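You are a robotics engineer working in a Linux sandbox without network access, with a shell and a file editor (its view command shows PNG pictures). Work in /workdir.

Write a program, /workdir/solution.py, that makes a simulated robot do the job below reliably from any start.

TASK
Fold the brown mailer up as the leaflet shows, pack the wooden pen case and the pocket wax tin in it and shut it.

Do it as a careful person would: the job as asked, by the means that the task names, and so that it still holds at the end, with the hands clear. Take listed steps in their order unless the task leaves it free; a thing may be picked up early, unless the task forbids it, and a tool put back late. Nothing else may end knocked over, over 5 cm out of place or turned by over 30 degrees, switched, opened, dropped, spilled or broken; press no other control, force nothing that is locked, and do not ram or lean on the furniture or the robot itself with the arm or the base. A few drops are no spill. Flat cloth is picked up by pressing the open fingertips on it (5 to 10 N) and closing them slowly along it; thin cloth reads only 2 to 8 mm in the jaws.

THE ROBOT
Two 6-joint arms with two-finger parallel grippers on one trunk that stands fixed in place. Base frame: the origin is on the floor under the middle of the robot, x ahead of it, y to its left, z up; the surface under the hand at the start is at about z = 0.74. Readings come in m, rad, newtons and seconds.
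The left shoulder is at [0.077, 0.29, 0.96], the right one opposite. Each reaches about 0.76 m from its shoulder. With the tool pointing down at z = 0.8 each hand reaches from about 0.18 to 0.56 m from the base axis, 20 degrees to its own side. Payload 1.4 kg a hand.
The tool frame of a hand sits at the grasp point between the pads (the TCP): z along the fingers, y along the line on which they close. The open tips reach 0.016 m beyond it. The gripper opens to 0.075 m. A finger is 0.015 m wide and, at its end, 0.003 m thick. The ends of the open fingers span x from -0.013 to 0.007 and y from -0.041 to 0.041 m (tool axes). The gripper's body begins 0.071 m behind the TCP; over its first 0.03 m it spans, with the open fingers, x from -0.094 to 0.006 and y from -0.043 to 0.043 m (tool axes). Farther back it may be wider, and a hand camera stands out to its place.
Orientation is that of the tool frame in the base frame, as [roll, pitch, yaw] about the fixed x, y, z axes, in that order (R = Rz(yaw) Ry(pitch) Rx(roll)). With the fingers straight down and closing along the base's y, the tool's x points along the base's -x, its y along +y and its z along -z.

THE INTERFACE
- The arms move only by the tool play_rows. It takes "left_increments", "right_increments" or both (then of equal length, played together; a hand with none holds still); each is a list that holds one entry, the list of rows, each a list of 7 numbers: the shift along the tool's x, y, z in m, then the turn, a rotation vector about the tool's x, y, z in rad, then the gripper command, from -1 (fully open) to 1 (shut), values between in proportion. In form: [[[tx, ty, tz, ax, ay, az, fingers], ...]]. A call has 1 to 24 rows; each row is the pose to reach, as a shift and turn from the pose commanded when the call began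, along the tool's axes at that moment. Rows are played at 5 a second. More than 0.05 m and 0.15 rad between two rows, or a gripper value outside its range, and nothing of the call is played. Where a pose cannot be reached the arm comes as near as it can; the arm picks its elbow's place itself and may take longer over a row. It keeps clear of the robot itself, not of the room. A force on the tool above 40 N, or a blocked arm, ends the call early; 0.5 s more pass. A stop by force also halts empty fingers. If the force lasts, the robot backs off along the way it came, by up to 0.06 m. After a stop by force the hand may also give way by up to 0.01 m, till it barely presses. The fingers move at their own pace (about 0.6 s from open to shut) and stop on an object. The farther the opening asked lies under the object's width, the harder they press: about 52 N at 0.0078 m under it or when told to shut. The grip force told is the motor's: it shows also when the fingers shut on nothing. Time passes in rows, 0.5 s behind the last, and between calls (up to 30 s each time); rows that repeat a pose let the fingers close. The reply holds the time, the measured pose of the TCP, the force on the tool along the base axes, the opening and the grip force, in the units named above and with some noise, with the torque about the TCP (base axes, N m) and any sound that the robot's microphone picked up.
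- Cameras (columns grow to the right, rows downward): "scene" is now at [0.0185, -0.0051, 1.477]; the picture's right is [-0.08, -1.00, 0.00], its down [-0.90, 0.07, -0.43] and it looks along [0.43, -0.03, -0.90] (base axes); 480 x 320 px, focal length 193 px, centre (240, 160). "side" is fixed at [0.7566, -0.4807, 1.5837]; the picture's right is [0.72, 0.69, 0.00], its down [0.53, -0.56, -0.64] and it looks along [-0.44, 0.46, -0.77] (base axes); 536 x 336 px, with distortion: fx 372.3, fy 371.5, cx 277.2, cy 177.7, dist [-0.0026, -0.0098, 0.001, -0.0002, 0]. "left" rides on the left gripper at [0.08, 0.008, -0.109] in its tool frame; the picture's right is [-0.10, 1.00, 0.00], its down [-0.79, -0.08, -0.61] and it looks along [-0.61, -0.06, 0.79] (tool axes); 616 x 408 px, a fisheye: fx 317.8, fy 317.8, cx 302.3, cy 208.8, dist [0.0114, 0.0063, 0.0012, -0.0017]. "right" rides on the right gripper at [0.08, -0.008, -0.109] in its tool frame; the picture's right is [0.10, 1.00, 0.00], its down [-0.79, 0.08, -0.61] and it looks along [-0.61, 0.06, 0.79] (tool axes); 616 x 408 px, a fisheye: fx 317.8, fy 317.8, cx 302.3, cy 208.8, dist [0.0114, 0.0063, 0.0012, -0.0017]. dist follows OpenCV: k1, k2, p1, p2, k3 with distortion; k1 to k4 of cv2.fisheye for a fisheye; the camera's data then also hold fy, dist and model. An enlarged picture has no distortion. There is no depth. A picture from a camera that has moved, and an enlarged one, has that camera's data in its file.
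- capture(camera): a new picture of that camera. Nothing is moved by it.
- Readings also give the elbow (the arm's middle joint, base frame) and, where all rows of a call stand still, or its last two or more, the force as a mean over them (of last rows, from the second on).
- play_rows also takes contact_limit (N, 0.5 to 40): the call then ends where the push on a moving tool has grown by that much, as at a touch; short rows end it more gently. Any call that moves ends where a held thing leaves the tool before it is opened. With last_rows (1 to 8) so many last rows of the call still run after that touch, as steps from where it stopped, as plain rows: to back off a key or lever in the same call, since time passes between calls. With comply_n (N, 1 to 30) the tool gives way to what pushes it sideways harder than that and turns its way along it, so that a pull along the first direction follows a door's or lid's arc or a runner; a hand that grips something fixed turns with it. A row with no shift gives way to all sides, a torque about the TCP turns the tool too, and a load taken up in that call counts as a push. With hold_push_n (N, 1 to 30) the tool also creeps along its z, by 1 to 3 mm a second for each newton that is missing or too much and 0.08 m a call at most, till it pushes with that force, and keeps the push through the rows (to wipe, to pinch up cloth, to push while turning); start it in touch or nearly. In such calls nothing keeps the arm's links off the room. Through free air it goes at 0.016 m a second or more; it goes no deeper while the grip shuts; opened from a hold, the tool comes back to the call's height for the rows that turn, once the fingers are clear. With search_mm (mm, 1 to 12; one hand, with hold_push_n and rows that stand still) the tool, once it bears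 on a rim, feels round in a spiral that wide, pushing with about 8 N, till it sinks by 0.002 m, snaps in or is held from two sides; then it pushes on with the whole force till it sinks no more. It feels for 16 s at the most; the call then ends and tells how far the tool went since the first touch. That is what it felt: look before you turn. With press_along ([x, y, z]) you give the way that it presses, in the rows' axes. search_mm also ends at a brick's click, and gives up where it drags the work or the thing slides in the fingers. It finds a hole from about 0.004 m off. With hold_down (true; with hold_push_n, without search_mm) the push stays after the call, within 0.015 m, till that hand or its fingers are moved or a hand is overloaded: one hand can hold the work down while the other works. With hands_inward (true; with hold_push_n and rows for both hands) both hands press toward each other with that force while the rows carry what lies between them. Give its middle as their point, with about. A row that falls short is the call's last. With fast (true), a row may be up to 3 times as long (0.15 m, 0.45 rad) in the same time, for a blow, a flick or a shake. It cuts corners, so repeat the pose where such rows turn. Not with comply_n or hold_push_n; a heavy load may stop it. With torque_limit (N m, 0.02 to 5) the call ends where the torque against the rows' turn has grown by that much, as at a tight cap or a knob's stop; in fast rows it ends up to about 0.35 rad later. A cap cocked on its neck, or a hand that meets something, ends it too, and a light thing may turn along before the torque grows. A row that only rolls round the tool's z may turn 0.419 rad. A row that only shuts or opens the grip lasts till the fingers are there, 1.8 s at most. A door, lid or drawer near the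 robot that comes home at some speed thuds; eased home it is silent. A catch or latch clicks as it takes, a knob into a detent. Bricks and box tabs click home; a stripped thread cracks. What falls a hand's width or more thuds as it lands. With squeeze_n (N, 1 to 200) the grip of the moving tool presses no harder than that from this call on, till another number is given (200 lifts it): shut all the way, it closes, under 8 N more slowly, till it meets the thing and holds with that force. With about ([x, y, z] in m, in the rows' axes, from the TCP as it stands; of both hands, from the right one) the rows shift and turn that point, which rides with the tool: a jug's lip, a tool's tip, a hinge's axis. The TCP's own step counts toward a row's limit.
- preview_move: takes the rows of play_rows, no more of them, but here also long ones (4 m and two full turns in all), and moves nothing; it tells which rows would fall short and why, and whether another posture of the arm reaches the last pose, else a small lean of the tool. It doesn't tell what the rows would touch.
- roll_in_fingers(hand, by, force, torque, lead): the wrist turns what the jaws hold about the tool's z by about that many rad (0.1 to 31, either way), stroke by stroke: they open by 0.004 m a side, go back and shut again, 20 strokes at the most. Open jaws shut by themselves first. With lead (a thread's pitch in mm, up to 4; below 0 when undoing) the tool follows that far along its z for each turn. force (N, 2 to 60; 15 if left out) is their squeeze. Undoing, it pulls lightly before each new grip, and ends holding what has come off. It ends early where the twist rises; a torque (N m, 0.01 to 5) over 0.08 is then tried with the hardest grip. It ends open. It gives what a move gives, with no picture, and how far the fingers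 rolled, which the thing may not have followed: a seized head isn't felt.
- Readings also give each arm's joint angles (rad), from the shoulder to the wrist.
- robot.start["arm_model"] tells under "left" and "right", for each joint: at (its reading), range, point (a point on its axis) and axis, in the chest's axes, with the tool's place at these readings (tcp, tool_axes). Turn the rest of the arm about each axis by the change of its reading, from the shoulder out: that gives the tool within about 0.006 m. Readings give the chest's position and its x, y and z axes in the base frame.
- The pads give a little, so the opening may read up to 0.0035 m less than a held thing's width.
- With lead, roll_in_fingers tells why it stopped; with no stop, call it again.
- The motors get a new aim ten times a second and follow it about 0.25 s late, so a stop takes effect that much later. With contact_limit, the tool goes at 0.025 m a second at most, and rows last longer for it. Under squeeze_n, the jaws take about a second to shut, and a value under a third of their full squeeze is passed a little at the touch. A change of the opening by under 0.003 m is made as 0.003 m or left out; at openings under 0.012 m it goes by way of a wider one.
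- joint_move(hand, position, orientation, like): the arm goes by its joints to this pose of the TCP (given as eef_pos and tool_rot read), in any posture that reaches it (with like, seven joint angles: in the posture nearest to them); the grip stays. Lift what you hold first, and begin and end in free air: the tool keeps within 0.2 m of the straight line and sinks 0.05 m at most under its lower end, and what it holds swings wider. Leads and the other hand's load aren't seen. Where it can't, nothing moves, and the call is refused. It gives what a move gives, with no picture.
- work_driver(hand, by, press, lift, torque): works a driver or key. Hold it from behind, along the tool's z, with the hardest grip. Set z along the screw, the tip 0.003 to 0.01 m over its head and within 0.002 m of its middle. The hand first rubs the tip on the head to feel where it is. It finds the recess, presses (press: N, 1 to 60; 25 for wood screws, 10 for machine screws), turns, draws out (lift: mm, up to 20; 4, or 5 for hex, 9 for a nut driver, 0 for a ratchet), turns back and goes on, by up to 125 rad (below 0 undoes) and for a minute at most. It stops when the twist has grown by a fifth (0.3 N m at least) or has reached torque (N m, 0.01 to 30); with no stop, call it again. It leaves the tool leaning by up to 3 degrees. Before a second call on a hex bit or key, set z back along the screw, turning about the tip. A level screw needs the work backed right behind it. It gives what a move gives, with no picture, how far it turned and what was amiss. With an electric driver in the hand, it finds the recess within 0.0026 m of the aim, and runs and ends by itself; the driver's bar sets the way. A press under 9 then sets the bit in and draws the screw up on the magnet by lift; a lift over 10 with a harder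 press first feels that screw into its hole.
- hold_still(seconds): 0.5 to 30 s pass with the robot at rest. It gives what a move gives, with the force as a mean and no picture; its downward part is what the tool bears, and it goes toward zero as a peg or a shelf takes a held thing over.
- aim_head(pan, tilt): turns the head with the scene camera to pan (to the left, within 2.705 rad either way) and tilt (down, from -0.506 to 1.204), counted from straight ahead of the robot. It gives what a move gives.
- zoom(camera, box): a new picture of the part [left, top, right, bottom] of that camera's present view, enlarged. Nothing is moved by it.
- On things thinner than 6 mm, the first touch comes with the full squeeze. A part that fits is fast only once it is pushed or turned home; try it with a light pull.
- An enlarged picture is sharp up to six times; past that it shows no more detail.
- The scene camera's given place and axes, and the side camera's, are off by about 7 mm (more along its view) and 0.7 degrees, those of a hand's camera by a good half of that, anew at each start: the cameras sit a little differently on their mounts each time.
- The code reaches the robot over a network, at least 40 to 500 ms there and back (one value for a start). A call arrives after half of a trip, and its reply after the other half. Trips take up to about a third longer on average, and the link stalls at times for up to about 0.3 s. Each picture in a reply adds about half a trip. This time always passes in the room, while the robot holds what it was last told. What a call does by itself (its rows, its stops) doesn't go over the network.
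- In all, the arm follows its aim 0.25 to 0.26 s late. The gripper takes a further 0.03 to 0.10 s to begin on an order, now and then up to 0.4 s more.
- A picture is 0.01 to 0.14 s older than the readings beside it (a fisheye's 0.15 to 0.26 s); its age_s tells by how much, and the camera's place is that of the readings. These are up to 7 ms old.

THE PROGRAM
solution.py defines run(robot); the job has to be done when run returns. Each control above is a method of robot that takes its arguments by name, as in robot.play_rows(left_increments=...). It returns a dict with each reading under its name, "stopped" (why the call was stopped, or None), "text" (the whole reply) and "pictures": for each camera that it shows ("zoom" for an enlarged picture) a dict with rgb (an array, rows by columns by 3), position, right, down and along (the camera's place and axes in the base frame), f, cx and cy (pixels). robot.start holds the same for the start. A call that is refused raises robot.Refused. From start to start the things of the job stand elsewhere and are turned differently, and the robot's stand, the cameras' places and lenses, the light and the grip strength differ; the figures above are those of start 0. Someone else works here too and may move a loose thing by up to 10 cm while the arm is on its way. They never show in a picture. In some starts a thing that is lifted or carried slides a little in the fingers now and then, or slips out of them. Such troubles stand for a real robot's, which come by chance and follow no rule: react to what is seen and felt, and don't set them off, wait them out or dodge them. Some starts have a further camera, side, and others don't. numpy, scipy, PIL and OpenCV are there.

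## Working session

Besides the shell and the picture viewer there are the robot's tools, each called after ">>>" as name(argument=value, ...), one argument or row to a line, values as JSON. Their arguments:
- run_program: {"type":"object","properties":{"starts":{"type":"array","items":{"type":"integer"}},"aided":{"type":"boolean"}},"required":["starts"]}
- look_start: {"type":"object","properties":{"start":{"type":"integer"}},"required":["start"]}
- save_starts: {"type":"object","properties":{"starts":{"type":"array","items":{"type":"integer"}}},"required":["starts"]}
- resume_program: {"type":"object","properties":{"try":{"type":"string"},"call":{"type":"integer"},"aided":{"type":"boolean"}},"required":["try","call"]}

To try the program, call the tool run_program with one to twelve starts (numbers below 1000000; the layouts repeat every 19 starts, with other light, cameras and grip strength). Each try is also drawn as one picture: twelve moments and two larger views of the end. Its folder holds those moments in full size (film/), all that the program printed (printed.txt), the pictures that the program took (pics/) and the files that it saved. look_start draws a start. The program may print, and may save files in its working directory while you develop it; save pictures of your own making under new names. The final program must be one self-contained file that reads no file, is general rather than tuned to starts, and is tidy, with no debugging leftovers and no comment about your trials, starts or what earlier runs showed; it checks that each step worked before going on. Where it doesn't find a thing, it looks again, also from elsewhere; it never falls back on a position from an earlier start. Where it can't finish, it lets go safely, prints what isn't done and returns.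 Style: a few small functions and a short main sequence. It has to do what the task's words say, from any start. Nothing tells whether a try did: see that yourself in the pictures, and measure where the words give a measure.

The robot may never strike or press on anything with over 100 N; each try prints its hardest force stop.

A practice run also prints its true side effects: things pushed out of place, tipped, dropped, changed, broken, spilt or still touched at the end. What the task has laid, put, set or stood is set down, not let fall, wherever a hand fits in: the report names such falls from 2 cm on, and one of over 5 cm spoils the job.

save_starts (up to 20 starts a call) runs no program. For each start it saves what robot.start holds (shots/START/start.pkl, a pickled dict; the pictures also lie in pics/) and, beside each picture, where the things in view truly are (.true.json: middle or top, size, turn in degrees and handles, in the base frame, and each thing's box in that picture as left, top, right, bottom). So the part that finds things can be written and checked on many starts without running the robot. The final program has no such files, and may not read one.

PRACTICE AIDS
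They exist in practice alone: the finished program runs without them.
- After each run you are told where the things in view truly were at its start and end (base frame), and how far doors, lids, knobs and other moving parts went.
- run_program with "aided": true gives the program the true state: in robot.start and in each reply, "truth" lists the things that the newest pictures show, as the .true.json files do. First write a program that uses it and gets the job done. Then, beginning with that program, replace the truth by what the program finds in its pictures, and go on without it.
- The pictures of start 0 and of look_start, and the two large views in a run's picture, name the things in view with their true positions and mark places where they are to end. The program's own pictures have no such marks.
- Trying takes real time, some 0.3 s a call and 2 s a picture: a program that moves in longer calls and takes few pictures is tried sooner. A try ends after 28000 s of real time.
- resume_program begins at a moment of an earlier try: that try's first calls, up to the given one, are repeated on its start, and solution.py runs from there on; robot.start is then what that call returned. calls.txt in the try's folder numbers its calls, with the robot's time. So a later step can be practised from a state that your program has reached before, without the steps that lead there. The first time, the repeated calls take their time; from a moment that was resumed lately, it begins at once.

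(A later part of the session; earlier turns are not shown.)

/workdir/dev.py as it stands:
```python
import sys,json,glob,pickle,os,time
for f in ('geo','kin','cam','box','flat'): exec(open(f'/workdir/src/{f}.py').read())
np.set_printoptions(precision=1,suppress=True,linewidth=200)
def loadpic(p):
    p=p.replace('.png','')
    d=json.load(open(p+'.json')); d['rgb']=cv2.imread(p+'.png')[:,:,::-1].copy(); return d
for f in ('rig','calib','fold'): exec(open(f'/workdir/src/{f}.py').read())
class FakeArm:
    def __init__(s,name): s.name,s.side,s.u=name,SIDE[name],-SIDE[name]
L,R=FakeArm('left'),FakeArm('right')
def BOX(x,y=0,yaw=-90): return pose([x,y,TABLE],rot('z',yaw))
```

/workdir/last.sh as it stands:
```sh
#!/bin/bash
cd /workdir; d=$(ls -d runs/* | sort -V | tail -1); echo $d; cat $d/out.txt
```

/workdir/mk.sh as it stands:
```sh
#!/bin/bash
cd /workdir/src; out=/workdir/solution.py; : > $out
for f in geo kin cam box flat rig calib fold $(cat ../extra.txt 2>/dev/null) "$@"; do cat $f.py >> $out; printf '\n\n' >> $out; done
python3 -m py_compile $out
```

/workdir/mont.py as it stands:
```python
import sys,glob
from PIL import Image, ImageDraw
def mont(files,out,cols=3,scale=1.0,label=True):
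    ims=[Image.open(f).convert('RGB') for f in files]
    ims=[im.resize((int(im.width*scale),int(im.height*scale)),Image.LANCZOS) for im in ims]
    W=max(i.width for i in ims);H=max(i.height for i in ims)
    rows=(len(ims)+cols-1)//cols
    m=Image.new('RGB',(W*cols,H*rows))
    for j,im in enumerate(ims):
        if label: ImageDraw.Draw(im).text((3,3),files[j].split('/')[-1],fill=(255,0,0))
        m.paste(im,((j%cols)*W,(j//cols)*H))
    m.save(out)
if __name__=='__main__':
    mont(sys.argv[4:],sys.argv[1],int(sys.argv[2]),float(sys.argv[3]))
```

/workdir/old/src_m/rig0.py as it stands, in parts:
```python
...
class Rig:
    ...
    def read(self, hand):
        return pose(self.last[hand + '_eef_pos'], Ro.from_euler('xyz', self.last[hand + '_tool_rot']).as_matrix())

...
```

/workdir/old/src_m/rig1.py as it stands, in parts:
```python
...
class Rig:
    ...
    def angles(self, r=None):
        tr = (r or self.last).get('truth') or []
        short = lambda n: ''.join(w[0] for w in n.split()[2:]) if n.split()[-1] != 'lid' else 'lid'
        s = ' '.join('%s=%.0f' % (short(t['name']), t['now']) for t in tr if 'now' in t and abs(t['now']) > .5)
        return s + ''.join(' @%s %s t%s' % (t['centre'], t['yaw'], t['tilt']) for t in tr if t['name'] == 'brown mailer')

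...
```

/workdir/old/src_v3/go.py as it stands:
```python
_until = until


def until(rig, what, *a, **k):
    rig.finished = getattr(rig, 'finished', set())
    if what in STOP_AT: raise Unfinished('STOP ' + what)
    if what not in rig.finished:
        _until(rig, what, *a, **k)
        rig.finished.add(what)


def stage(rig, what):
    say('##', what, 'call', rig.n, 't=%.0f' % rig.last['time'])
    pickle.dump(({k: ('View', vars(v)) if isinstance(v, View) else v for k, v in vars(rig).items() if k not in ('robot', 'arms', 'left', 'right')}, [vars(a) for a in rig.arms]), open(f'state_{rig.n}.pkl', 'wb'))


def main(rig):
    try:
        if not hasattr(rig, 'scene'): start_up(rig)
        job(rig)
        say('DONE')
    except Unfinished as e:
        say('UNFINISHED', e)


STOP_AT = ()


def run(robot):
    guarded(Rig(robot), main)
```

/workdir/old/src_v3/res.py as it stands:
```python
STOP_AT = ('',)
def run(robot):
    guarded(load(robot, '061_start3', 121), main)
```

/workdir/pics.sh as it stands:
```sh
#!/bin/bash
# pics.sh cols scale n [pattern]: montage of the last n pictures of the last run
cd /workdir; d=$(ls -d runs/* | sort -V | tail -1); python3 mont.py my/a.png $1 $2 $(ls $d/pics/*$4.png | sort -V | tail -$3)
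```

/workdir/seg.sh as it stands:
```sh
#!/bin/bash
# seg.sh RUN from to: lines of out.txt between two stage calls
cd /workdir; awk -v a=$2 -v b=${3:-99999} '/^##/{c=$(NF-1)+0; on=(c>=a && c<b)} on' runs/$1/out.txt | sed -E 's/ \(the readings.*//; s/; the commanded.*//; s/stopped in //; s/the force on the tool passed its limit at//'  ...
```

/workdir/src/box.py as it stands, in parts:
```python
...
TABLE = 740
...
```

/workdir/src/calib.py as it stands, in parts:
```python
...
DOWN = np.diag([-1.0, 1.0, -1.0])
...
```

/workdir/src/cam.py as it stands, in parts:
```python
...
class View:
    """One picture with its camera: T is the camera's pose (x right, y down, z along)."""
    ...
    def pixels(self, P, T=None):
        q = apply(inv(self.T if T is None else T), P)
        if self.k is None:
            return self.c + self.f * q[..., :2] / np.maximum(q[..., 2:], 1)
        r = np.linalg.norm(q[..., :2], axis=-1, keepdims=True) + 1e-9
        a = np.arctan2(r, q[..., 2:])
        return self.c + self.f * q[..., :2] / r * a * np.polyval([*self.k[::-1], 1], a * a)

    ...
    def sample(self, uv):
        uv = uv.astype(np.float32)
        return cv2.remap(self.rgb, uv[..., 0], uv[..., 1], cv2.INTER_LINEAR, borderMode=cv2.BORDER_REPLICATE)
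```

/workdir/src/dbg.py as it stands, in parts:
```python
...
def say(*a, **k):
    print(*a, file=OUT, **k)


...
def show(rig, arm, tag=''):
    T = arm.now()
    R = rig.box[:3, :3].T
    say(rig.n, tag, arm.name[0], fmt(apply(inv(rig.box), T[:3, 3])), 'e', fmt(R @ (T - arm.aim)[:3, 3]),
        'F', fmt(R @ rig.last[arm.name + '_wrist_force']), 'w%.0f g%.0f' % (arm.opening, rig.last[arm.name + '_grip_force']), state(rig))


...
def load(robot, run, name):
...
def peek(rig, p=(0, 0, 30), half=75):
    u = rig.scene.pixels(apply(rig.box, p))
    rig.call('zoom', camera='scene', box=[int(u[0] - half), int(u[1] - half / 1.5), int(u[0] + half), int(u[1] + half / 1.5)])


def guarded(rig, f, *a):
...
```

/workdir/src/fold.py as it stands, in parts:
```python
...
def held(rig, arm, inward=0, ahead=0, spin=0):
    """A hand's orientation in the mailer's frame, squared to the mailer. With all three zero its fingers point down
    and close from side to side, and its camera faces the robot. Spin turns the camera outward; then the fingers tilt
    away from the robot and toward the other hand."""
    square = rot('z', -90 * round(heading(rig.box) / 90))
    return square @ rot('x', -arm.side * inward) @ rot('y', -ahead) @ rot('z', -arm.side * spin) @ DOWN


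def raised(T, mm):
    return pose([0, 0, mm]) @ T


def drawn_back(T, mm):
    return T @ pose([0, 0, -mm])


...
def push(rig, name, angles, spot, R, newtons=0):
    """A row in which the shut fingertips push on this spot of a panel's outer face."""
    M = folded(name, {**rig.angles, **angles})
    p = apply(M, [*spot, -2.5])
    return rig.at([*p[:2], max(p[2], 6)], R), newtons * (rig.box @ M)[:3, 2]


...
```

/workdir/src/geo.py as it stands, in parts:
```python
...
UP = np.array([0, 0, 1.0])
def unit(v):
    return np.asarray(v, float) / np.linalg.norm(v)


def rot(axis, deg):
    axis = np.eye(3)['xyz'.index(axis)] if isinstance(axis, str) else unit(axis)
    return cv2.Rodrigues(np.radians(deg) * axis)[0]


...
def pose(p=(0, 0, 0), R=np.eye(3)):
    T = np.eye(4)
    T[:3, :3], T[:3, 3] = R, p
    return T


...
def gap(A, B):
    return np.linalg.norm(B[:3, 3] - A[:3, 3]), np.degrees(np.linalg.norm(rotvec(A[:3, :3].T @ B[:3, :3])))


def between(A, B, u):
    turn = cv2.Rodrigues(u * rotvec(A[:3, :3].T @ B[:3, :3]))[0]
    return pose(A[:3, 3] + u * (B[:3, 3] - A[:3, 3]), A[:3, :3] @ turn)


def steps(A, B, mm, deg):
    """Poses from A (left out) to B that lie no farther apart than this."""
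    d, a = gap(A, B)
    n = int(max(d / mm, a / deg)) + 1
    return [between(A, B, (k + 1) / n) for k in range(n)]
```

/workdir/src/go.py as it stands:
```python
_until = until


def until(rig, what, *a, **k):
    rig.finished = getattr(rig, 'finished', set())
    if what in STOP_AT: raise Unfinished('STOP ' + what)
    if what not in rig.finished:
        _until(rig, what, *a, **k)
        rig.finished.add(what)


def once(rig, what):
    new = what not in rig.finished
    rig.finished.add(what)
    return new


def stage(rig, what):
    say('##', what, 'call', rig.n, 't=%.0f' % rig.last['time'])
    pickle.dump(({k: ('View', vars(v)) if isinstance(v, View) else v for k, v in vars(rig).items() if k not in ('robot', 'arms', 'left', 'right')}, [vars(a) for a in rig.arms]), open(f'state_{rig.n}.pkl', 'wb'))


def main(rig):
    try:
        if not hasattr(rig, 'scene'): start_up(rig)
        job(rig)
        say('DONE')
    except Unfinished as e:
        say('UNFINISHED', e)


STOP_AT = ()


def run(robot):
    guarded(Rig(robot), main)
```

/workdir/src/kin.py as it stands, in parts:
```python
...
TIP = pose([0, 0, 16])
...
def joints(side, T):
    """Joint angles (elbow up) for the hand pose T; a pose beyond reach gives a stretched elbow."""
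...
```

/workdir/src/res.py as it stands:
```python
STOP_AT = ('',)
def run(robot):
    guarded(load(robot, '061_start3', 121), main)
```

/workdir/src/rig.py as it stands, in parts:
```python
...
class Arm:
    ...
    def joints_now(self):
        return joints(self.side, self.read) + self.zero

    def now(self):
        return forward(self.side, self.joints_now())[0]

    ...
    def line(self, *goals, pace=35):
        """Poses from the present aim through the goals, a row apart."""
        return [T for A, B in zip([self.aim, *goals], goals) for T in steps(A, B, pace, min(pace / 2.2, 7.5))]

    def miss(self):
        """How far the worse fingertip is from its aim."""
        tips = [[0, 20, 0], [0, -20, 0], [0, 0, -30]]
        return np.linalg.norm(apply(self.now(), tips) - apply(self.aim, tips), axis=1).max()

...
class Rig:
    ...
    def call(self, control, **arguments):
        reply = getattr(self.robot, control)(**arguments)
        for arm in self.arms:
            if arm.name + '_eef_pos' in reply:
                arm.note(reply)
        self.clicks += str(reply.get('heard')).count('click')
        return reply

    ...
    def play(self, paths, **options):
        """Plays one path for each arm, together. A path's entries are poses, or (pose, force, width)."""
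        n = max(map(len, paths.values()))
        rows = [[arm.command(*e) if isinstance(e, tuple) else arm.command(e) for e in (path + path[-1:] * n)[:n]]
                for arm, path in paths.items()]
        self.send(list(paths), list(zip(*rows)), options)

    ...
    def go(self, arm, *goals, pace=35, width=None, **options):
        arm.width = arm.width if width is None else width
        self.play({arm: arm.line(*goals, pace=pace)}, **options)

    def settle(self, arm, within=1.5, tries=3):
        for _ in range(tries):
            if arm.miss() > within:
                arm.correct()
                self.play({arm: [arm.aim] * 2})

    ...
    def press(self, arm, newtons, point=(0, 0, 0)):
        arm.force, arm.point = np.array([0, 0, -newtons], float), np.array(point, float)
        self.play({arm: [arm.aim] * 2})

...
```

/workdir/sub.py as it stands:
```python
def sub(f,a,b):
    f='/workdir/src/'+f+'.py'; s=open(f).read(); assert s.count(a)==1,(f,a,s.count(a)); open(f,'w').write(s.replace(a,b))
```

```bash
cd /workdir && cat > t7.py <<'E'
exec(open('/workdir/dev.py').read())
for s in range(0,19):
    v=View(loadpic(f'shots/{s}/pics/000_scene')); out=[]
    for y in (-250,-100,100,250):
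        xs=np.arange(120,200,0.5); uv=v.pixels(np.c_[xs,np.full(len(xs),y),np.full(len(xs),890)])
        g=v.sample(uv[None])[0].mean(1); d=g[6:]-g[:-6]; out.append(xs[3:-3][d.argmax()])
    print(s,out,end=' | ')
E
python3 t7.py; cat > src/e12.py <<'E'
def probe(rig):
    arm = rig.left
    R = held(rig, arm, 36, 24, 85)
    start = pose(rig.box[:3, 1] * -25) @ push(rig, 'left front ear', {'left front ear': 0}, (-139, -72), R)[0]
    b = drawn_back(start, 70)
    rig.go(arm, raised(b, 70), width=0)
    rig.call('aim_head', pan=0.8, tilt=1.2)
    for z in (70, 50, 35, 20, 10, 0):
        rig.go(arm, raised(b, z), raised(b, z), pace=5); show(rig, arm, 'z%d' % z)
        if abs(rig.last['left_wrist_force'][2]) > 12 or arm.miss() > 12: break
    rig.call('capture', camera='scene')
    rig.go(rig.right, pose([330, -130, 860], rot('x', 75) @ rot('z', 90) @ DOWN), pace=20)
    rig.call('capture', camera='right')
    try: rig.call('capture', camera='side')
    except Exception: pass
def run(robot):
    guarded(load(robot, '063_start2', 246), probe)
E
./mk.sh dbg aid go e12
```

```text
0 [np.float64(171.0), np.float64(170.0), np.float64(170.5), np.float64(167.0)] | 1 [np.float64(160.5), np.float64(162.0), np.float64(162.0), np.float64(161.5)] | 2 [np.float64(156.5), np.float64(153.5), np.float64(153.0), np.float64(150.5)] | 3 [np.float64(148.0), np.float64(148.0), np.float64(150.0), np.float64(151.0)] | 4 [np.float64(154.0), np.float64(154.5), np.float64(153.5), np.float64(151.5)] | 5 [np.float64(154.5), np.float64(154.5), np.float64(157.0), np.float64(160.0)] | 6 [np.float64(162.0), np.float64(163.5), np.float64(163.5), np.float64(164.5)] | 7 [np.float64(163.0), np.float64(165.0), np.float64(164.5), np.float64(166.5)] | 8 [np.float64(150.5), np.float64(150.0), np.float64(150.0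), np.float64(149.0)] | 9 [np.float64(191.5), np.float64(157.5), np.float64(184.0), np.float64(154.5)] | 10 [np.float64(147.0), np.float64(147.0), np.float64(147.5), np.float64(147.5)] | 11 [np.float64(157.5), np.float64(156.5), np.float64(154.0), np.float64(153.5)] | 12 [np.float64(188.0), np.float64(176.5), np.float64(164.5), np.float64(188.5)] | 13 [np.float64(190.0), np.float64(166.0), np.float64(191.5), np.float64(190.5)] | 14 [np.float64(191.5), np.float64(189.0), np.float64(194.0), np.float64(192.0)] | 15 [np.float64(170.0), np.float64(170.0), np.float64(172.5), np.float64(174.5)] | 16 [np.float64(191.5), np.float64(165.0), np.float64(192.0), np.float64(182.5)] | 17 [np.float64(155.5), np.float64(155.5), np.float64(153.0), np.float64(153.0)] | 18 [np.float64(157.0), np.float64(157.5), np.float64(156.0), np.float64(155.0)] | 
```

>>> resume_program(
  try="runs/063_start2",
  call=246,
  aided=true,
)

```text
start 2: the program ran to its end; ended at 453 s after 12 calls; force stops 1, the hardest at 52 N; side effects: none; picture: runs/064_start2/film.png
truly, at the start (base frame, m): brown mailer middle [0.32, -0.012, 0.741], turned -112.0 degrees; wooden pen case middle [0.464, -0.359, 0.749], turned -121.0 degrees; brown mailer inside top [0.323, -0.013, 0.743], turned -112.0 degrees; pocket wax tin middle [0.36, 0.274, 0.749], turned -146.0 degrees; brown mailer right back ear middle [0.353, -0.158, 0.741], turned to 0.0 degrees (shut 90.0, open 0.0); brown mailer right lid wing middle [0.439, -0.182, 0.741], turned to 0.0 degrees (shut 90.0, open 0.0); brown mailer right outer wall middle [0.27, -0.134, 0.741], turned to -0.0 degrees (shut 90.0, open 0.0); brown mailer right wall top middle [0.257, -0.165, 0.741], turned to 0.0 degrees (shut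 90.0, open 0.0); brown mailer right inner wall middle [0.245, -0.196, 0.741], turned to 0.0 degrees (shut 90.0, open 0.0); brown mailer back wall middle [0.401, -0.045, 0.741], turned to -0.0 degrees (shut 90.0, open 0.0); brown mailer lid middle [0.481, -0.078, 0.741], turned to -0.0 degrees (shut 90.0, open 0.0); brown mailer front wall middle [0.239, 0.021, 0.741], turned to 0.0 degrees (shut 90.0, open 0.0); brown mailer left front ear middle [0.286, 0.135, 0.741], turned to -0.0 degrees (shut 90.0, open 0.0); brown mailer right front ear middle [0.193, -0.093, 0.741], turned to -0.0 degrees (shut 90.0, open 0.0); brown mailer left outer wall middle [0.37, 0.11, 0.741], turned to -0.0 degrees (shut 90.0, open 0.0); brown mailer left wall top middle [0.382, 0.141, 0.741], turned to 0.0 degrees (shut 90.0, open 0.0)
truly, at the end (base frame, m): brown mailer middle [0.394, -0.002, 0.741], turned -91.0 degrees; wooden pen case middle [0.43, -0.446, 0.749], turned -179.0 degrees; brown mailer inside top [0.398, -0.002, 0.743], turned -91.0 degrees; pocket wax tin middle [0.439, 0.431, 0.749], turned 147.0 degrees; brown mailer left front ear middle [0.332, 0.122, 0.77], turned to -6.4 degrees (shut 90.0, open 0.0); brown mailer right front ear middle [0.329, -0.124, 0.77], turned to -6.3 degrees (shut 90.0, open 0.0); brown mailer right wall top middle [0.392, -0.167, 0.742], turned to -0.1 degrees (shut 90.0, open 0.0); brown mailer right outer wall middle [0.392, -0.133, 0.742], turned to 0.1 degrees (shut 90.0, open 0.0); brown mailer left inner wall middle [0.397, 0.197, 0.742], turned to 0.0 degrees (shut 90.0, open 0.0); brown mailer left wall top middle [0.396, 0.164, 0.742], turned to 0.0 degrees (shut 90.0, open 0.0); brown mailer right inner wall middle [0.391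, -0.2, 0.742], turned to -0.1 degrees (shut 90.0, open 0.0); brown mailer left outer wall middle [0.396, 0.13, 0.742], turned to 0.3 degrees (shut 90.0, open 0.0); brown mailer right back ear middle [0.465, -0.125, 0.767], turned to -8.3 degrees (shut 90.0, open 0.0); brown mailer right lid wing middle [0.503, -0.115, 0.846], turned to 1.0 degrees (shut 90.0, open 0.0); brown mailer front wall middle [0.333, -0.001, 0.772], turned to 83.8 degrees (shut 90.0, open 0.0); brown mailer left back ear middle [0.441, 0.096, 0.778], turned to 86.7 degrees (shut 90.0, open 0.0)
truly, parts that move: brown mailer right back ear turns from 90 (shut) to 0 (open) degrees: 0 at the start, -22.3 to 0 on the way, -8.3 at the end; brown mailer right lid wing turns from 90 (shut) to 0 (open) degrees: 0 at the start, 0 to 1 on the way, 1 at the end; brown mailer right outer wall turns from 90 (shut) to 0 (open) degrees: -0 at the start, -0.1 to 0.3 on the way, 0.1 at the end; brown mailer right wall top turns from 90 (shut) to 0 (open) degrees: 0 at the start, -0.1 to 0 on the way, -0.1 at the end; brown mailer right inner wall turns from 90 (shut) to 0 (open) degrees: 0 at the start, -0.1 to 0 on the way, -0.1 at the end; brown mailer back wall turns from 90 (shut) to 0 (open) degrees: -0 at the start, -0.1 to 144.2 on the way, 66.8 at the end; brown mailer lid turns from 90 (shut) to 0 (open) degrees: -0 at the start, -23.7 to 11.9 on the way, -7.9 at the end; brown mailer front wall turns from 90 (shut) to 0 (open) degrees: 0 at the start, 0 to 142.9 on the way, 83.8 at the end
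```

```bash
cd /workdir && ./last.sh | cut -c1-200; ./pics.sh 3 1 3
```

```text
runs/064_start2
249 z70 l -173,-114,143 e 4,3,6 F 0,3,2 w0 g0  box+0,+0,+0
250 z50 l -174,-118,116 e 2,-1,-1 F 0,-1,3 w0 g0  box+0,+0,+0
251 z35 l -174,-118,102 e 2,-2,0 F 0,0,3 w0 g0  box+0,+0,+0
252 z20 l -174,-118,88 e 3,-1,1 F 0,-1,3 w0 g0  box+0,+0,+0
253 z10 l -174,-118,77 e 2,-2,0 F 0,0,3 w0 g0  box+0,+0,+0
254 z0 l -174,-119,65 e 3,-2,-2 F 0,-1,3 w0 g0  box+0,+0,+0
rbe=-8 back~67 lid~-8 rfe=-6 tuck~16 front=84 lbe=87 lfe=-6 box+0,+0,+0
STATE end call 258
```

View /workdir/my/a.png

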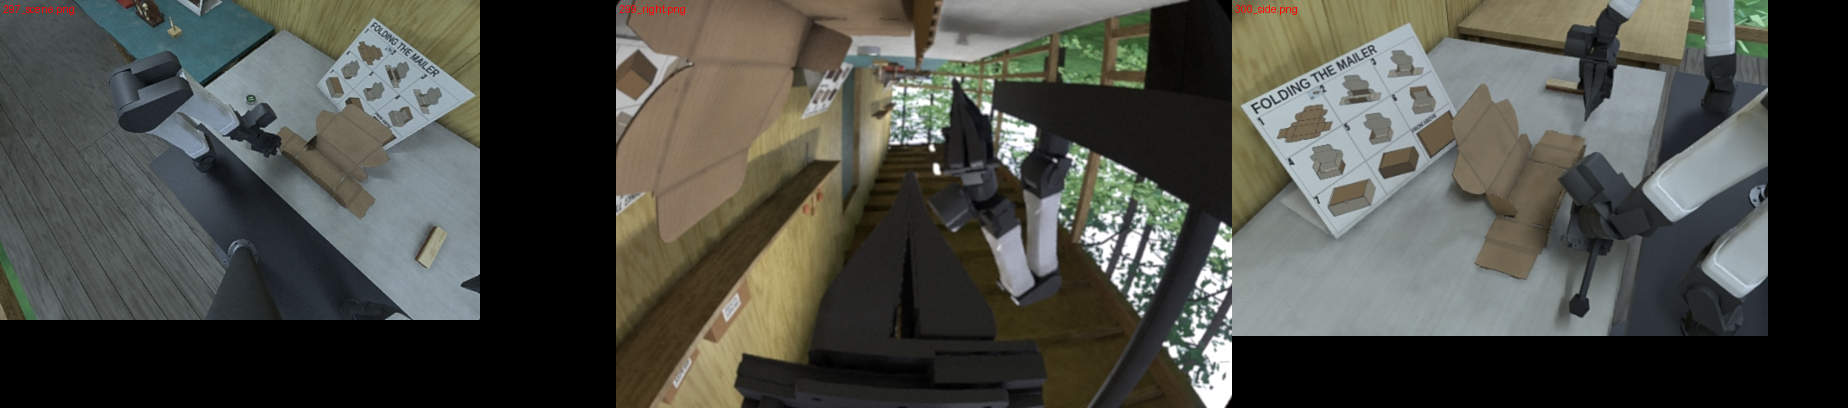

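```bash
cd /workdir && cat > src/e12.py <<'E'
def probe(rig):
    arm = rig.left
    R = held(rig, arm, 36, 24, 85)
    row0 = push(rig, 'left front ear', {'left front ear': 0}, (-139, -72), R)[0]
    start = pose(rig.box[:3, 1] * -25) @ row0
    b = drawn_back(start, 70)
    rig.go(arm, raised(b, 70), b, width=0); show(rig, arm, 'b')
    for z in (50, 35, 20, 10, 5, 0):
        rig.go(arm, drawn_back(start, z), drawn_back(start, z), pace=5); show(rig, arm, 'z%d' % z); say(arm.joints_now()*100 - joints(1, arm.aim)*100)
        if abs(rig.last['left_wrist_force'][2]) > 12 or arm.miss() > 12: break
    rig.call('capture', camera='side')
    rig.call('capture', camera='left')
    rig.call('aim_head', pan=0.8, tilt=1.2)
    peek(rig, (-139, -90, 20), 70)
    for k in range(3):
        rig.settle(arm, 3, 1); show(rig, arm, 'settle'); say(arm.joints_now()*100 - joints(1, arm.aim)*100, arm.trim*100)
def run(robot):
    guarded(load(robot, '063_start2', 246), probe)
E
./mk.sh dbg aid go e12
```

```text
(no output)
```

>>> resume_program(
  try="runs/063_start2",
  call=246,
  aided=true,
)

```text
start 2: the program ran to its end; ended at 450 s after 11 calls; force stops 0; side effects: none; picture: runs/065_start2/film.png
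truly, at the start (base frame, m): brown mailer middle [0.32, -0.012, 0.741], turned -112.0 degrees; wooden pen case middle [0.464, -0.359, 0.749], turned -121.0 degrees; brown mailer inside top [0.323, -0.013, 0.743], turned -112.0 degrees; pocket wax tin middle [0.36, 0.274, 0.749], turned -146.0 degrees; brown mailer right back ear middle [0.353, -0.158, 0.741], turned to 0.0 degrees (shut 90.0, open 0.0); brown mailer right lid wing middle [0.439, -0.182, 0.741], turned to 0.0 degrees (shut 90.0, open 0.0); brown mailer right outer wall middle [0.27, -0.134, 0.741], turned to -0.0 degrees (shut 90.0, open 0.0); brown mailer right wall top middle [0.257, -0.165, 0.741], turned to 0.0 degrees (shut 90.0, open 0.0); brown mailer right inner wall middle [0.245, -0.196, 0.741], turned to 0.0 degrees (shut 90.0, open 0.0); brown mailer back wall middle [0.401, -0.045, 0.741], turned to -0.0 degrees (shut 90.0, open 0.0); brown mailer lid middle [0.481, -0.078, 0.741], turned to -0.0 degrees (shut 90.0, open 0.0); brown mailer front wall middle [0.239, 0.021, 0.741], turned to 0.0 degrees (shut 90.0, open 0.0); brown mailer left front ear middle [0.286, 0.135, 0.741], turned to -0.0 degrees (shut 90.0, open 0.0); brown mailer right front ear middle [0.193, -0.093, 0.741], turned to -0.0 degrees (shut 90.0, open 0.0); brown mailer left outer wall middle [0.37, 0.11, 0.741], turned to -0.0 degrees (shut 90.0, open 0.0); brown mailer left wall top middle [0.382, 0.141, 0.741], turned to 0.0 degrees (shut 90.0, open 0.0)
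truly, at the end (base frame, m): brown mailer middle [0.394, -0.002, 0.741], turned -91.0 degrees; wooden pen case middle [0.43, -0.446, 0.749], turned -179.0 degrees; brown mailer inside top [0.398, -0.002, 0.743], turned -91.0 degrees; pocket wax tin middle [0.439, 0.431, 0.749], turned 147.0 degrees; brown mailer left front ear middle [0.332, 0.122, 0.77], turned to -6.4 degrees (shut 90.0, open 0.0); brown mailer left wall top middle [0.396, 0.164, 0.742], turned to 0.0 degrees (shut 90.0, open 0.0); brown mailer left outer wall middle [0.396, 0.13, 0.742], turned to 0.3 degrees (shut 90.0, open 0.0); brown mailer left inner wall middle [0.397, 0.197, 0.742], turned to 0.0 degrees (shut 90.0, open 0.0); brown mailer left back ear middle [0.441, 0.096, 0.778], turned to 86.7 degrees (shut 90.0, open 0.0); brown mailer front wall middle [0.333, -0.001, 0.772], turned to 83.8 degrees (shut 90.0, open 0.0); brown mailer back wall middle [0.464, -0.003, 0.77], turned to 66.8 degrees (shut 90.0, open 0.0); brown mailer left lid wing middle [0.507, 0.109, 0.846], turned to -1.3 degrees (shut 90.0, open 0.0); brown mailer lid middle [0.504, -0.003, 0.846], turned to -7.9 degrees (shut 90.0, open 0.0); brown mailer right front ear middle [0.329, -0.124, 0.77], turned to -6.3 degrees (shut 90.0, open 0.0); brown mailer right outer wall middle [0.392, -0.133, 0.742], turned to 0.1 degrees (shut 90.0, open 0.0); brown mailer right inner wall middle [0.391, -0.2, 0.742], turned to -0.1 degrees (shut 90.0, open 0.0)
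truly, parts that move: brown mailer right back ear turns from 90 (shut) to 0 (open) degrees: 0 at the start, -8.3 to 0 on the way, -8.3 at the end; brown mailer right lid wing turns from 90 (shut) to 0 (open) degrees: 0 at the start, 0 to 1 on the way, 1 at the end; brown mailer right outer wall turns from 90 (shut) to 0 (open) degrees: -0 at the start, -0 to 0.1 on the way, 0.1 at the end; brown mailer right wall top turns from 90 (shut) to 0 (open) degrees: 0 at the start, -0.1 to 0 on the way, -0.1 at the end; brown mailer right inner wall turns from 90 (shut) to 0 (open) degrees: 0 at the start, -0.1 to 0 on the way, -0.1 at the end; brown mailer back wall turns from 90 (shut) to 0 (open) degrees: -0 at the start, -0 to 66.8 on the way, 66.8 at the end; brown mailer lid turns from 90 (shut) to 0 (open) degrees: -0 at the start, -7.9 to -0 on the way, -7.9 at the end; brown mailer front wall turns from 90 (shut) to 0 (open) degrees: 0 at the start, 0 to 83.8 on the way, 83.8 at the end
```

```bash
cd /workdir && ./last.sh | cut -c1-200; ./pics.sh 3 1 3
```

```text
runs/065_start2
247 b l -179,-128,58 e -2,-12,-9 F -1,2,1 w0 g0  box+0,+0,+0
248 z50 l -167,-107,50 e -1,2,-2 F -4,-3,2 w0 g0  box+0,+0,+0
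[ 0.1  2.  -0.9 -0.5  1.2  1.8]
249 z35 l -160,-101,40 e -2,1,-1 F -3,-2,1 w0 g0  box+0,+0,+0
[-0.5  0.8 -0.6  0.5  0.6  1. ]
250 z20 l -151,-95,30 e -2,1,0 F -4,-2,3 w0 g0  box+0,+0,+0
[-0.   0.  -0.6  1.1  1.2  1.3]
251 z10 l -145,-90,22 e -1,2,-1 F -3,-2,4 w0 g0  box+0,+0,+0
[ 0.1  0.6 -0.7  0.4  1.3  1.5]
252 z5 l -143,-88,18 e -2,2,-1 F -2,-1,3 w0 g0  box+0,+0,+0
[-0.2  0.6 -0.3 -0.2  1.2  1.3]
253 z0 l -140,-86,15 e -1,2,-1 F -3,-3,3 w0 g0  box+0,+0,+0
[ 0.1  0.3 -0.6  0.5  1.5  1.5]
257 settle l -140,-86,15 e -1,2,-1 F -3,-1,4 w0 g0  box+0,+0,+0
[ 0.1  0.8 -0.6 -0.1  1.5  1.4] [0. 0. 0. 0. 0. 0.]
257 settle l -140,-86,15 e -1,2,-1 F -3,-1,4 w0 g0  box+0,+0,+0
[ 0.1  0.8 -0.6 -0.1  1.5  1.4] [0. 0. 0. 0. 0. 0.]
257 settle l -140,-86,15 e -1,2,-1 F -3,-1,4 w0 g0  box+0,+0,+0
[ 0.1  0.8 -0.6 -0.1  1.5  1.4] [0. 0. 0. 0. 0. 0.]
rbe~-8 back=67 lid=-8 rfe=-6 tuck~16 front=84 lbe=87 lfe=-6 box+0,+0,+0
STATE end call 257
```

```bash
cd /workdir && ./seg.sh 063_start0 93 193; ./seg.sh 063_start9 90 167; ./seg.sh 063_start2 92 143 | grep -v pressed
```

```text
## moving call 93 t=112
96 dragged l 241,-9,5 e -4,-7,2 F 3,1,0 w0 g36  box+55,-53,+30
96 dragged r -131,54,2 e -5,65,-1 F 0,4,22 w0 g40  box+55,-53,+30
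101 LOOK  box-40,+14,-17
## moving call 101 t=128
104 dragged l 188,-59,5 e -7,0,2 F 1,0,-2 w0 g36  box+39,-4,+14
104 dragged r -82,233,2 e 40,58,-1 F 3,1,24 w0 g41  box+39,-4,+14
109 LOOK  box-12,+18,-12
## moving call 109 t=144
112 dragged l 43,-102,6 e -15,8,3 F 0,0,-2 w0 g36  box+9,-2,+3
112 dragged r -27,259,3 e 34,26,0 F 5,0,23 w0 g40  box+9,-2,+3
117 LOOK  box-5,+12,-9
## moving call 117 t=160
120 dragged l 28,-102,6 e -15,6,3 F 0,-1,1 w0 g35  box+2,-1,+1
120 dragged r -23,260,3 e 33,19,0 F 4,-1,24 w0 g40  box+2,-1,+1
125 LOOK  box-4,+10,-7
## moving call 125 t=176
128 dragged l 24,-101,6 e -13,6,3 F 1,-2,0 w0 g36  box+1,+0,-0
128 dragged r -13,262,3 e 25,16,0 F 4,0,21 w0 g40  box+1,+0,-0
133 LOOK  box-5,+9,-6
## lifting the tuck call 133 t=191
139 pressed r -41,261,-2 e 10,5,-5 F 4,-5,34 w74 g0  box+0,+0,-1
140 gripped r -42,263,-2 e 9,7,-6 F 5,-1,35 w67 g13  box-1,+6,-1
143 lean r -45,235,12 e 6,-11,-15 F -2,0,19 w27 g0  box-1,+7,-1
146 open r -52,243,99 e -1,-3,2 F 0,0,-3 w37 g0  box-1,+7,-1
150 LOOK  box-1,+7,-1
## moving call 150 t=218
153 dragged l 26,-103,5 e -14,10,2 F 0,-2,1 w0 g36  box+2,-2,+1
153 dragged r -13,258,3 e 23,18,0 F 3,0,20 w0 g38  box+2,-2,+1
158 LOOK  box-4,+13,-5
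## lifting the tuck call 158 t=234
164 pressed r -43,260,-2 e 8,4,-5 F 5,-2,33 w74 g0  box+0,+0,-0
165 gripped r -44,262,-2 e 8,6,-6 F 5,-1,35 w67 g15  box-2,+5,-1
168 lean r -46,250,21 e 6,4,-5 F -3,3,19 w50 g14 tuck=45 box-0,+1,-1
171 open r -54,245,99 e -2,-1,3 F -1,0,-3 w60 g0 tuck=19 box+0,-1,-1
175 LOOK  box+0,-1,-1
## lifting the front wall call 175 t=260
182 pressed l -66,-90,-4 e 6,-2,-7 F 2,6,28 w74 g0  box+0,+0,-0
183 gripped l -66,-96,-5 e 6,-8,-9 F 4,1,31 w60 g13  box-1,-4,+1
186 lean l -72,-79,21 e 0,0,-3 F -3,-4,24 w57 g13 front=43 box-1,-4,+1
189 open l -75,-83,98 e -4,-4,4 F 0,-2,-3 w67 g0 front=16 box-1,-3,+1
193 LOOK  box-1,-3,+1
## moving call 90 t=148
93 dragged l -93,-136,6 e 9,7,3 F 2,-1,9 w0 g43  box+32,-66,+34
93 dragged r 180,-82,2 e -2,-1,-1 F 1,1,12 w0 g42  box+32,-66,+34
98 LOOK  box+18,+25,-16
## moving call 98 t=168
101 dragged l -187,147,2 e 5,0,-1 F -1,0,-2 w0 g42  box-9,-29,+17
101 dragged r 119,-94,3 e -1,0,0 F 1,3,11 w0 g42  box-9,-29,+17
106 LOOK  box+14,+16,-10
## moving call 106 t=186
109 dragged l -75,229,5 e 13,-2,2 F 0,-1,-1 w0 g42  box-3,-17,+6
109 dragged r 28,-111,4 e 3,3,1 F 0,-3,3 w0 g42  box-3,-17,+6
114 LOOK  box+8,+1,-4
## lifting the tuck call 114 t=205
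121 pressed l 7,259,-3 e -9,3,-6 F -4,-5,32 w74 g0  box+0,+0,-0
122 gripped l 8,262,-3 e -8,6,-7 F -5,-1,32 w62 g11  box+1,+5,-0
125 lean l 12,251,22 e -4,4,-3 F 3,3,25 w51 g9 tuck=45 box+1,+5,-0
128 open l 19,249,100 e 4,3,5 F 0,0,-2 w62 g0 tuck=17 box+1,+4,-0
132 LOOK  box+1,+4,-0
## lifting the front wall call 132 t=240
139 pressed r 30,-95,-5 e -6,-7,-8 F -2,5,30 w74 g0  box+0,+0,-0
140 gripped r 30,-98,-5 e -6,-9,-8 F -4,0,31 w59 g14  box+0,-4,-0
143 lean r 33,-68,8 e -3,12,-16 F 3,3,17 w12 g0 front=2 box-1,-5,-0
146 open r 37,-76,94 e 1,3,1 F 0,0,-3 w22 g0  box-3,-7,-0
150 LOOK  box-3,-7,-0
## lifting the front wall call 150 t=276
156 pressed r 29,-93,-5 e -6,-5,-8 F -3,2,29 w74 g0  box+0,+0,-0
157 gripped r 29,-93,-5 e -6,-5,-8 F -3,1,30 w65 g10  box+0,-3,-0
160 lean r 33,-79,22 e -2,-1,-3 F 4,-1,24 w57 g15 front=45 box+0,-2,-0
163 open r 39,-79,99 e 3,-1,3 F 0,0,-2 w67 g0 front=16 box+0,-2,-0
167 LOOK  box+0,-2,-0
## moving call 92 t=124
95 dragged l -216,57,1 e 3,-8,-2 F 0,1,12 w0 g37  box-54,+15,-39
95 dragged r 149,38,2 e -6,4,-1 F 0,-1,-2 w0 g42  box-54,+15,-39
100 LOOK  box+8,+8,+11
## moving call 100 t=141
103 dragged l -167,-56,3 e 5,-5,0 F -2,2,13 w0 g37  box-29,-16,-27
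103 dragged r 145,172,4 e -10,2,1 F 1,-1,-2 w0 g42  box-29,-16,-27
108 LOOK  box+2,+3,+3
## lifting the tuck call 108 t=158
116 gripped r -26,261,-3 e 7,5,-6 F 3,-2,32 w64 g10  box-2,+5,-0
119 lean r -32,248,24 e 2,2,-2 F -3,8,14 w52 g2 tuck=46 box-2,+5,-0
122 open r -38,249,100 e -4,2,5 F 0,0,-1 w62 g0 tuck=18 box-1,+1,-0
126 LOOK  box-1,+1,-0
## lifting the front wall call 126 t=188
133 gripped l -45,-91,-5 e 8,-3,-8 F 4,0,31 w66 g11  box+1,-3,-0
136 lean l -46,-69,11 e 7,9,-15 F -5,3,19 w23 g0 front=13 box+3,-4,+1
139 open l -54,-77,97 e -1,1,1 F -1,0,-3 w33 g0  box+4,-6,+1
143 LOOK  box+4,-6,+1
```

```bash
cd /workdir && python3 - <<'E'
from sub import sub
sub('rig','''        """Poses from the present aim through the goals, a row apart."""
        return [T for A, B in zip([self.aim, *goals], goals) for T in steps(A, B, pace, min(pace / 2.2, 7.5))]
''','''        """Poses from the present aim through the goals, a row apart, slowing down at the end."""
        *path, A, B = [self.aim] + [T for A, B in zip([self.aim, *goals], goals) for T in steps(A, B, pace, min(pace / 2.2, 7.5))]
        return [*path, A][1:] + [between(A, B, u) for u in ((0.55, 0.85, 1) if gap(A, B)[0] > 14 else (1,))]

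    def rows_for(self, A, B):
        """How many rows a step between two commands takes: no joint races, and the hand sinks slowly near the table."""
        swing = abs(joints(self.side, A @ TIP) - joints(self.side, B @ TIP)).max() / 0.15
        fall = (A - B)[2, 3] / max((B[2, 3] - TABLE - 16) / 3.5, 9)
        return max(len(steps(A, B, 49, 8.5)), int(max(swing, fall)) + 1)
''')
sub('rig',"n = max(len(steps(A, B, 49, 8.5)) for A, B, _ in pairs)","n = max(arm.rows_for(A, B) for arm, (A, B, _) in zip(arms, pairs))")
sub('fold','''    rig.go(arm, raised(T, -10), pace=5)
    rig.press(arm, newtons, tip)''','''    rig.go(arm, raised(T, -12), pace=5)
    rig.press(arm, 5, tip)
    rig.press(arm, newtons, tip)''')
sub('main',"rig.angles['front'] > 70","rig.angles['front'] > 40")
sub('fold','''    for arm, path in paths.items():
        pulls = [3.5 * unit((B - A)[:3, 3]) - 7 * UP for A, B in zip(path, path[1:])]
        paths[arm] = [(path[0], -7 * UP)] * 2 + list(zip(path[1:], pulls)) + [(path[-1], pulls[-1]), (path[-1], -7 * UP)]
    rig.play(paths)
''','''    for arm, path in paths.items():
        last = pose(15 * unit((path[-1] - path[-2])[:3, 3])) @ path[-1]
        paths[arm] = path[:1] * 3 + path + steps(path[-1], last, 6, 1) + [last] * 2
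    rig.play(paths, hold_push_n=5)
''')
sub('fold',"np.linspace(0, 1.06, 16)","np.linspace(0, 1, 16)")
sub('fold',"rot('x', -8 * arm.side) @ rot('y', -15)","rot('x', -12 * arm.side) @ rot('y', -10)")
E
python3 - <<'E'
import re
s=open('/workdir/res.sh').read(); print(s)
E
./res.sh 063_start0 101 'lifting the front wall'
```

```text
#!/bin/bash
# res.sh 060_start2 87 ['stop step'] [extra files]: build a solution that resumes there
cd /workdir; printf "STOP_AT = ('$3',)\ndef run(robot):\n    guarded(load(robot, '$1', $2), main)\n" > src/res.py; ./mk.sh dbg ${AID:-aid} go $4 res
```

>>> resume_program(
  try="runs/063_start0",
  call=101,
  aided=true,
)

```text
start 0: the program ran to its end; ended at 250 s after 62 calls; force stops 0; side effects: none; picture: runs/066_start0/film.png
truly, at the start (base frame, m): brown mailer middle [0.368, -0.059, 0.741], turned 118.0 degrees; wooden pen case middle [0.342, -0.305, 0.749], turned 48.0 degrees; brown mailer inside top [0.365, -0.061, 0.743], turned 118.0 degrees; pocket wax tin middle [0.373, 0.333, 0.749], turned -54.0 degrees; brown mailer right inner wall middle [0.274, 0.116, 0.741], turned to 0.0 degrees (shut 90.0, open 0.0); brown mailer right wall top middle [0.289, 0.087, 0.741], turned to 0.0 degrees (shut 90.0, open 0.0); brown mailer back wall middle [0.291, -0.101, 0.741], turned to -0.0 degrees (shut 90.0, open 0.0); brown mailer right outer wall middle [0.306, 0.057, 0.741], turned to -0.0 degrees (shut 90.0, open 0.0); brown mailer right front ear middle [0.386, 0.091, 0.741], turned to -0.0 degrees (shut 90.0, open 0.0); brown mailer left back ear middle [0.351, -0.208, 0.741], turned to 0.0 degrees (shut 90.0, open 0.0); brown mailer lid middle [0.215, -0.142, 0.741], turned to -0.0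 degrees (shut 90.0, open 0.0); brown mailer left lid wing middle [0.268, -0.241, 0.741], turned to 0.0 degrees (shut 90.0, open 0.0); brown mailer right back ear middle [0.233, 0.008, 0.741], turned to 0.0 degrees (shut 90.0, open 0.0); brown mailer left outer wall middle [0.431, -0.174, 0.741], turned to -0.0 degrees (shut 90.0, open 0.0); brown mailer left wall top middle [0.447, -0.204, 0.741], turned to 0.0 degrees (shut 90.0, open 0.0); brown mailer right lid wing middle [0.161, -0.044, 0.741], turned to 0.0 degrees (shut 90.0, open 0.0)
truly, at the end (base frame, m): brown mailer middle [0.364, 0.05, 0.742], turned 174.0 degrees; wooden pen case middle [0.425, -0.441, 0.749], turned -2.0 degrees; brown mailer inside top [0.364, 0.046, 0.743], turned 174.0 degrees; pocket wax tin middle [0.433, 0.435, 0.749], turned -3.0 degrees; brown mailer tuck flap middle [0.337, -0.204, 0.751], turned to 19.8 degrees (shut 90.0, open 0.0); brown mailer right front ear middle [0.251, 0.149, 0.742], turned to 0.0 degrees (shut 90.0, open 0.0); brown mailer front wall middle [0.374, 0.137, 0.742], turned to 0.0 degrees (shut 90.0, open 0.0); brown mailer lid middle [0.346, -0.123, 0.742], turned to -0.0 degrees (shut 90.0, open 0.0); brown mailer right lid wing middle [0.234, -0.112, 0.742], turned to 0.1 degrees (shut 90.0, open 0.0); brown mailer left lid wing middle [0.457, -0.136, 0.742], turned to 0.1 degrees (shut 90.0, open 0.0); brown mailer left front ear middle [0.496, 0.123, 0.742], turned to 0.0 degrees (shut 90.0, open 0.0); brown mailer right outer wall middle [0.234, 0.064, 0.742], turned to -0.0 degrees (shut 90.0, open 0.0); brown mailer right wall top middle [0.2, 0.068, 0.742], turned to -0.1 degrees (shut 90.0, open 0.0); brown mailer right inner wall middle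 [0.167, 0.071, 0.742], turned to 0.1 degrees (shut 90.0, open 0.0); brown mailer back wall middle [0.355, -0.038, 0.742], turned to -0.0 degrees (shut 90.0, open 0.0); brown mailer right back ear middle [0.233, -0.023, 0.742], turned to 0.0 degrees (shut 90.0, open 0.0)
truly, parts that move: brown mailer right inner wall turns from 90 (shut) to 0 (open) degrees: 0 at the start, 0 to 0.1 on the way, 0.1 at the end; brown mailer right wall top turns from 90 (shut) to 0 (open) degrees: 0 at the start, -0.1 to 0 on the way, -0.1 at the end; brown mailer back wall turns from 90 (shut) to 0 (open) degrees: -0 at the start, -0 to -0 on the way, -0 at the end; brown mailer right outer wall turns from 90 (shut) to 0 (open) degrees: -0 at the start, -0 to -0 on the way, -0 at the end; brown mailer right front ear turns from 90 (shut) to 0 (open) degrees: -0 at the start, -0 to -0 on the way, 0 at the end; brown mailer left back ear turns from 90 (shut) to 0 (open) degrees: 0 at the start, 0 to 0.1 on the way, 0.1 at the end; brown mailer lid turns from 90 (shut) to 0 (open) degrees: -0 at the start, -0 to -0 on the way, -0 at the end; brown mailer left lid wing turns from 90 (shut) to 0 (open) degrees: 0 at the start, 0 to 0.1 on the way, 0.1 at the end
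```

```bash
cd /workdir && ./last.sh | cut -c1-200
```

```text
runs/066_start0
103 LOOK  box+0,+0,+0
pen case 421,-436,740 in box -250,391,0 -153
105 LOOK  box+0,+0,+0
tin 414,440,740 in box 168,-379,0 -154
## moving call 105 t=128
108 dragged l 128,-67,4 e -76,-13,1 F -5,-5,10 w0 g36  box+6,+3,+12
108 dragged r -130,182,5 e -4,15,2 F 3,6,5 w0 g40  box+6,+3,+12
113 LOOK  box-17,+38,-11
## moving call 113 t=147
116 dragged l 21,-103,5 e -54,34,2 F -1,5,9 w0 g36  box-1,-1,-0
116 dragged r -45,223,4 e 7,19,1 F 6,6,9 w0 g40  box-1,-1,-0
121 LOOK  box-13,+27,-9
## moving call 121 t=165
124 dragged l 20,-101,5 e -46,27,2 F -2,4,9 w0 g36  box+0,+0,-0
124 dragged r -49,225,5 e 2,8,2 F 5,4,5 w0 g41  box+0,+0,-0
129 LOOK  box-8,+21,-8
## moving call 129 t=183
132 dragged l 20,-102,5 e -37,22,2 F -2,4,8 w0 g35  box-2,-1,+1
132 dragged r -52,233,5 e 3,9,2 F 4,4,4 w0 g41  box-2,-1,+1
137 LOOK  box-7,+17,-6
## moving call 137 t=201
140 dragged l 19,-101,5 e -32,21,2 F -1,2,9 w0 g36  box-2,-1,+1
140 dragged r -21,250,5 e 18,20,2 F 4,4,5 w0 g40  box-2,-1,+1
145 LOOK  box-7,+14,-5
## lifting the tuck call 145 t=219
152 pressed r -41,258,-2 e 8,2,-5 F 4,-5,30 w74 g0  box+0,+0,-0
153 gripped r -41,262,-2 e 8,6,-6 F 4,-1,33 w65 g13  box-0,+4,-0
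156 lean r -45,248,21 e 3,2,-5 F -4,2,21 w54 g3 tuck=48 box-0,+4,-0
159 open r -52,248,101 e -3,2,6 F -1,1,-2 w65 g0 tuck=20 box-0,+2,-0
163 LOOK  box-0,+2,-0
UNFINISHED STOP lifting the front wall
tuck=20 box+0,+0,-0
STATE end call 163
```

```bash
cd /workdir && python3 - <<'E'
from sub import sub
sub('fold','''    for arm, path in paths.items():
        last = pose(15 * unit((path[-1] - path[-2])[:3, 3])) @ path[-1]
        paths[arm] = path[:1] * 3 + path + steps(path[-1], last, 6, 1) + [last] * 2
    rig.play(paths, hold_push_n=5)
    for arm in rig.arms: show(rig, arm, 'dragged')
''','''    rig.play({arm: path[:1] * 3 + path for arm, path in paths.items()}, hold_push_n=2)
    for _ in range(5):
        for arm in rig.arms: show(rig, arm, 'dragged %.0f' % gap(paths[arm][-1], arm.now())[0])
        lags = {arm: (path[-1] - arm.now())[:3, 3] * [1, 1, 0] for arm, path in paths.items()}
        if max(map(np.linalg.norm, lags.values())) < 6:
            break
        rig.play({arm: arm.line(pose(lag.clip(-25, 25)) @ arm.aim, pace=8) for arm, lag in lags.items()}, hold_push_n=2)
    rig.play({arm: arm.line(between(arm.aim, path[-1], 0.7), pace=12) for arm, path in paths.items()})
    for arm in rig.arms: show(rig, arm, 'eased')
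''')
E
./res.sh 063_start0 101 'lifting the tuck'; sed -i "s/if what in STOP_AT: raise Unfinished('STOP ' + what)/if what in STOP_AT: bring(rig); raise Unfinished('STOP ' + what)/" src/go.py; ./res.sh 063_start0 101 'lifting the tuck'
```

```text
(no output)
```

>>> resume_program(
  try="runs/063_start0",
  call=101,
  aided=true,
)

```text
start 0: the program ran to its end; ended at 227 s after 62 calls; force stops 1, the hardest at 63 N; side effects: none; picture: runs/067_start0/film.png
truly, at the start (base frame, m): brown mailer middle [0.368, -0.059, 0.741], turned 118.0 degrees; wooden pen case middle [0.342, -0.305, 0.749], turned 48.0 degrees; brown mailer inside top [0.365, -0.061, 0.743], turned 118.0 degrees; pocket wax tin middle [0.373, 0.333, 0.749], turned -54.0 degrees; brown mailer right inner wall middle [0.274, 0.116, 0.741], turned to 0.0 degrees (shut 90.0, open 0.0); brown mailer right wall top middle [0.289, 0.087, 0.741], turned to 0.0 degrees (shut 90.0, open 0.0); brown mailer back wall middle [0.291, -0.101, 0.741], turned to -0.0 degrees (shut 90.0, open 0.0); brown mailer right outer wall middle [0.306, 0.057, 0.741], turned to -0.0 degrees (shut 90.0, open 0.0); brown mailer right front ear middle [0.386, 0.091, 0.741], turned to -0.0 degrees (shut 90.0, open 0.0); brown mailer left back ear middle [0.351, -0.208, 0.741], turned to 0.0 degrees (shut 90.0, open 0.0); brown mailer lid middle [0.215, -0.142, 0.741], turned to -0.0 degrees (shut 90.0, open 0.0); brown mailer left lid wing middle [0.268, -0.241, 0.741], turned to 0.0 degrees (shut 90.0, open 0.0); brown mailer right back ear middle [0.233, 0.008, 0.741], turned to 0.0 degrees (shut 90.0, open 0.0); brown mailer left outer wall middle [0.431, -0.174, 0.741], turned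 to -0.0 degrees (shut 90.0, open 0.0); brown mailer left wall top middle [0.447, -0.204, 0.741], turned to 0.0 degrees (shut 90.0, open 0.0); brown mailer right lid wing middle [0.161, -0.044, 0.741], turned to 0.0 degrees (shut 90.0, open 0.0)
truly, at the end (base frame, m): brown mailer middle [0.354, 0.061, 0.742], turned 173.0 degrees; wooden pen case middle [0.425, -0.441, 0.749], turned -2.0 degrees; brown mailer inside top [0.353, 0.057, 0.743], turned 173.0 degrees; pocket wax tin middle [0.433, 0.435, 0.749], turned -3.0 degrees; brown mailer tuck flap middle [0.324, -0.195, 0.742], turned to 0.0 degrees (shut 90.0, open 0.0); brown mailer right front ear middle [0.242, 0.161, 0.742], turned to 0.0 degrees (shut 90.0, open 0.0); brown mailer front wall middle [0.364, 0.148, 0.742], turned to -0.0 degrees (shut 90.0, open 0.0); brown mailer lid middle [0.334, -0.112, 0.741], turned to 0.0 degrees (shut 90.0, open 0.0); brown mailer right lid wing middle [0.222, -0.1, 0.742], turned to 0.0 degrees (shut 90.0, open 0.0); brown mailer left lid wing middle [0.445, -0.126, 0.742], turned to 0.0 degrees (shut 90.0, open 0.0); brown mailer left front ear middle [0.486, 0.133, 0.742], turned to 0.0 degrees (shut 90.0, open 0.0); brown mailer right outer wall middle [0.223, 0.076, 0.742], turned to 0.0 degrees (shut 90.0, open 0.0); brown mailer right wall top middle [0.19, 0.08, 0.742], turned to -0.1 degrees (shut 90.0, open 0.0); brown mailer right inner wall middle [0.157, 0.084, 0.742], turned to 0.1 degrees (shut 90.0, open 0.0); brown mailer back wall middle [0.344, -0.027, 0.741], turned to 0.0 degrees (shut 90.0, open 0.0); brown mailer left outer wall middle [0.485, 0.046, 0.742], turned to 0.0 degrees (shut 90.0, open 0.0)
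truly, parts that move: brown mailer right inner wall turns from 90 (shut) to 0 (open) degrees: 0 at the start, 0 to 0.1 on the way, 0.1 at the end; brown mailer right wall top turns from 90 (shut) to 0 (open) degrees: 0 at the start, -0.1 to 0 on the way, -0.1 at the end; brown mailer back wall turns from 90 (shut) to 0 (open) degrees: -0 at the start, -0 to -0 on the way, 0 at the end; brown mailer right outer wall turns from 90 (shut) to 0 (open) degrees: -0 at the start, -0 to -0 on the way, 0 at the end; brown mailer right front ear turns from 90 (shut) to 0 (open) degrees: -0 at the start, -0 to -0 on the way, 0 at the end; brown mailer left back ear turns from 90 (shut) to 0 (open) degrees: 0 at the start, 0 to 0.1 on the way, 0.1 at the end; brown mailer lid turns from 90 (shut) to 0 (open) degrees: -0 at the start, -0 to -0 on the way, 0 at the end; brown mailer left lid wing turns from 90 (shut) to 0 (open) degrees: 0 at the start, 0 to 0 on the way, 0 at the end
```

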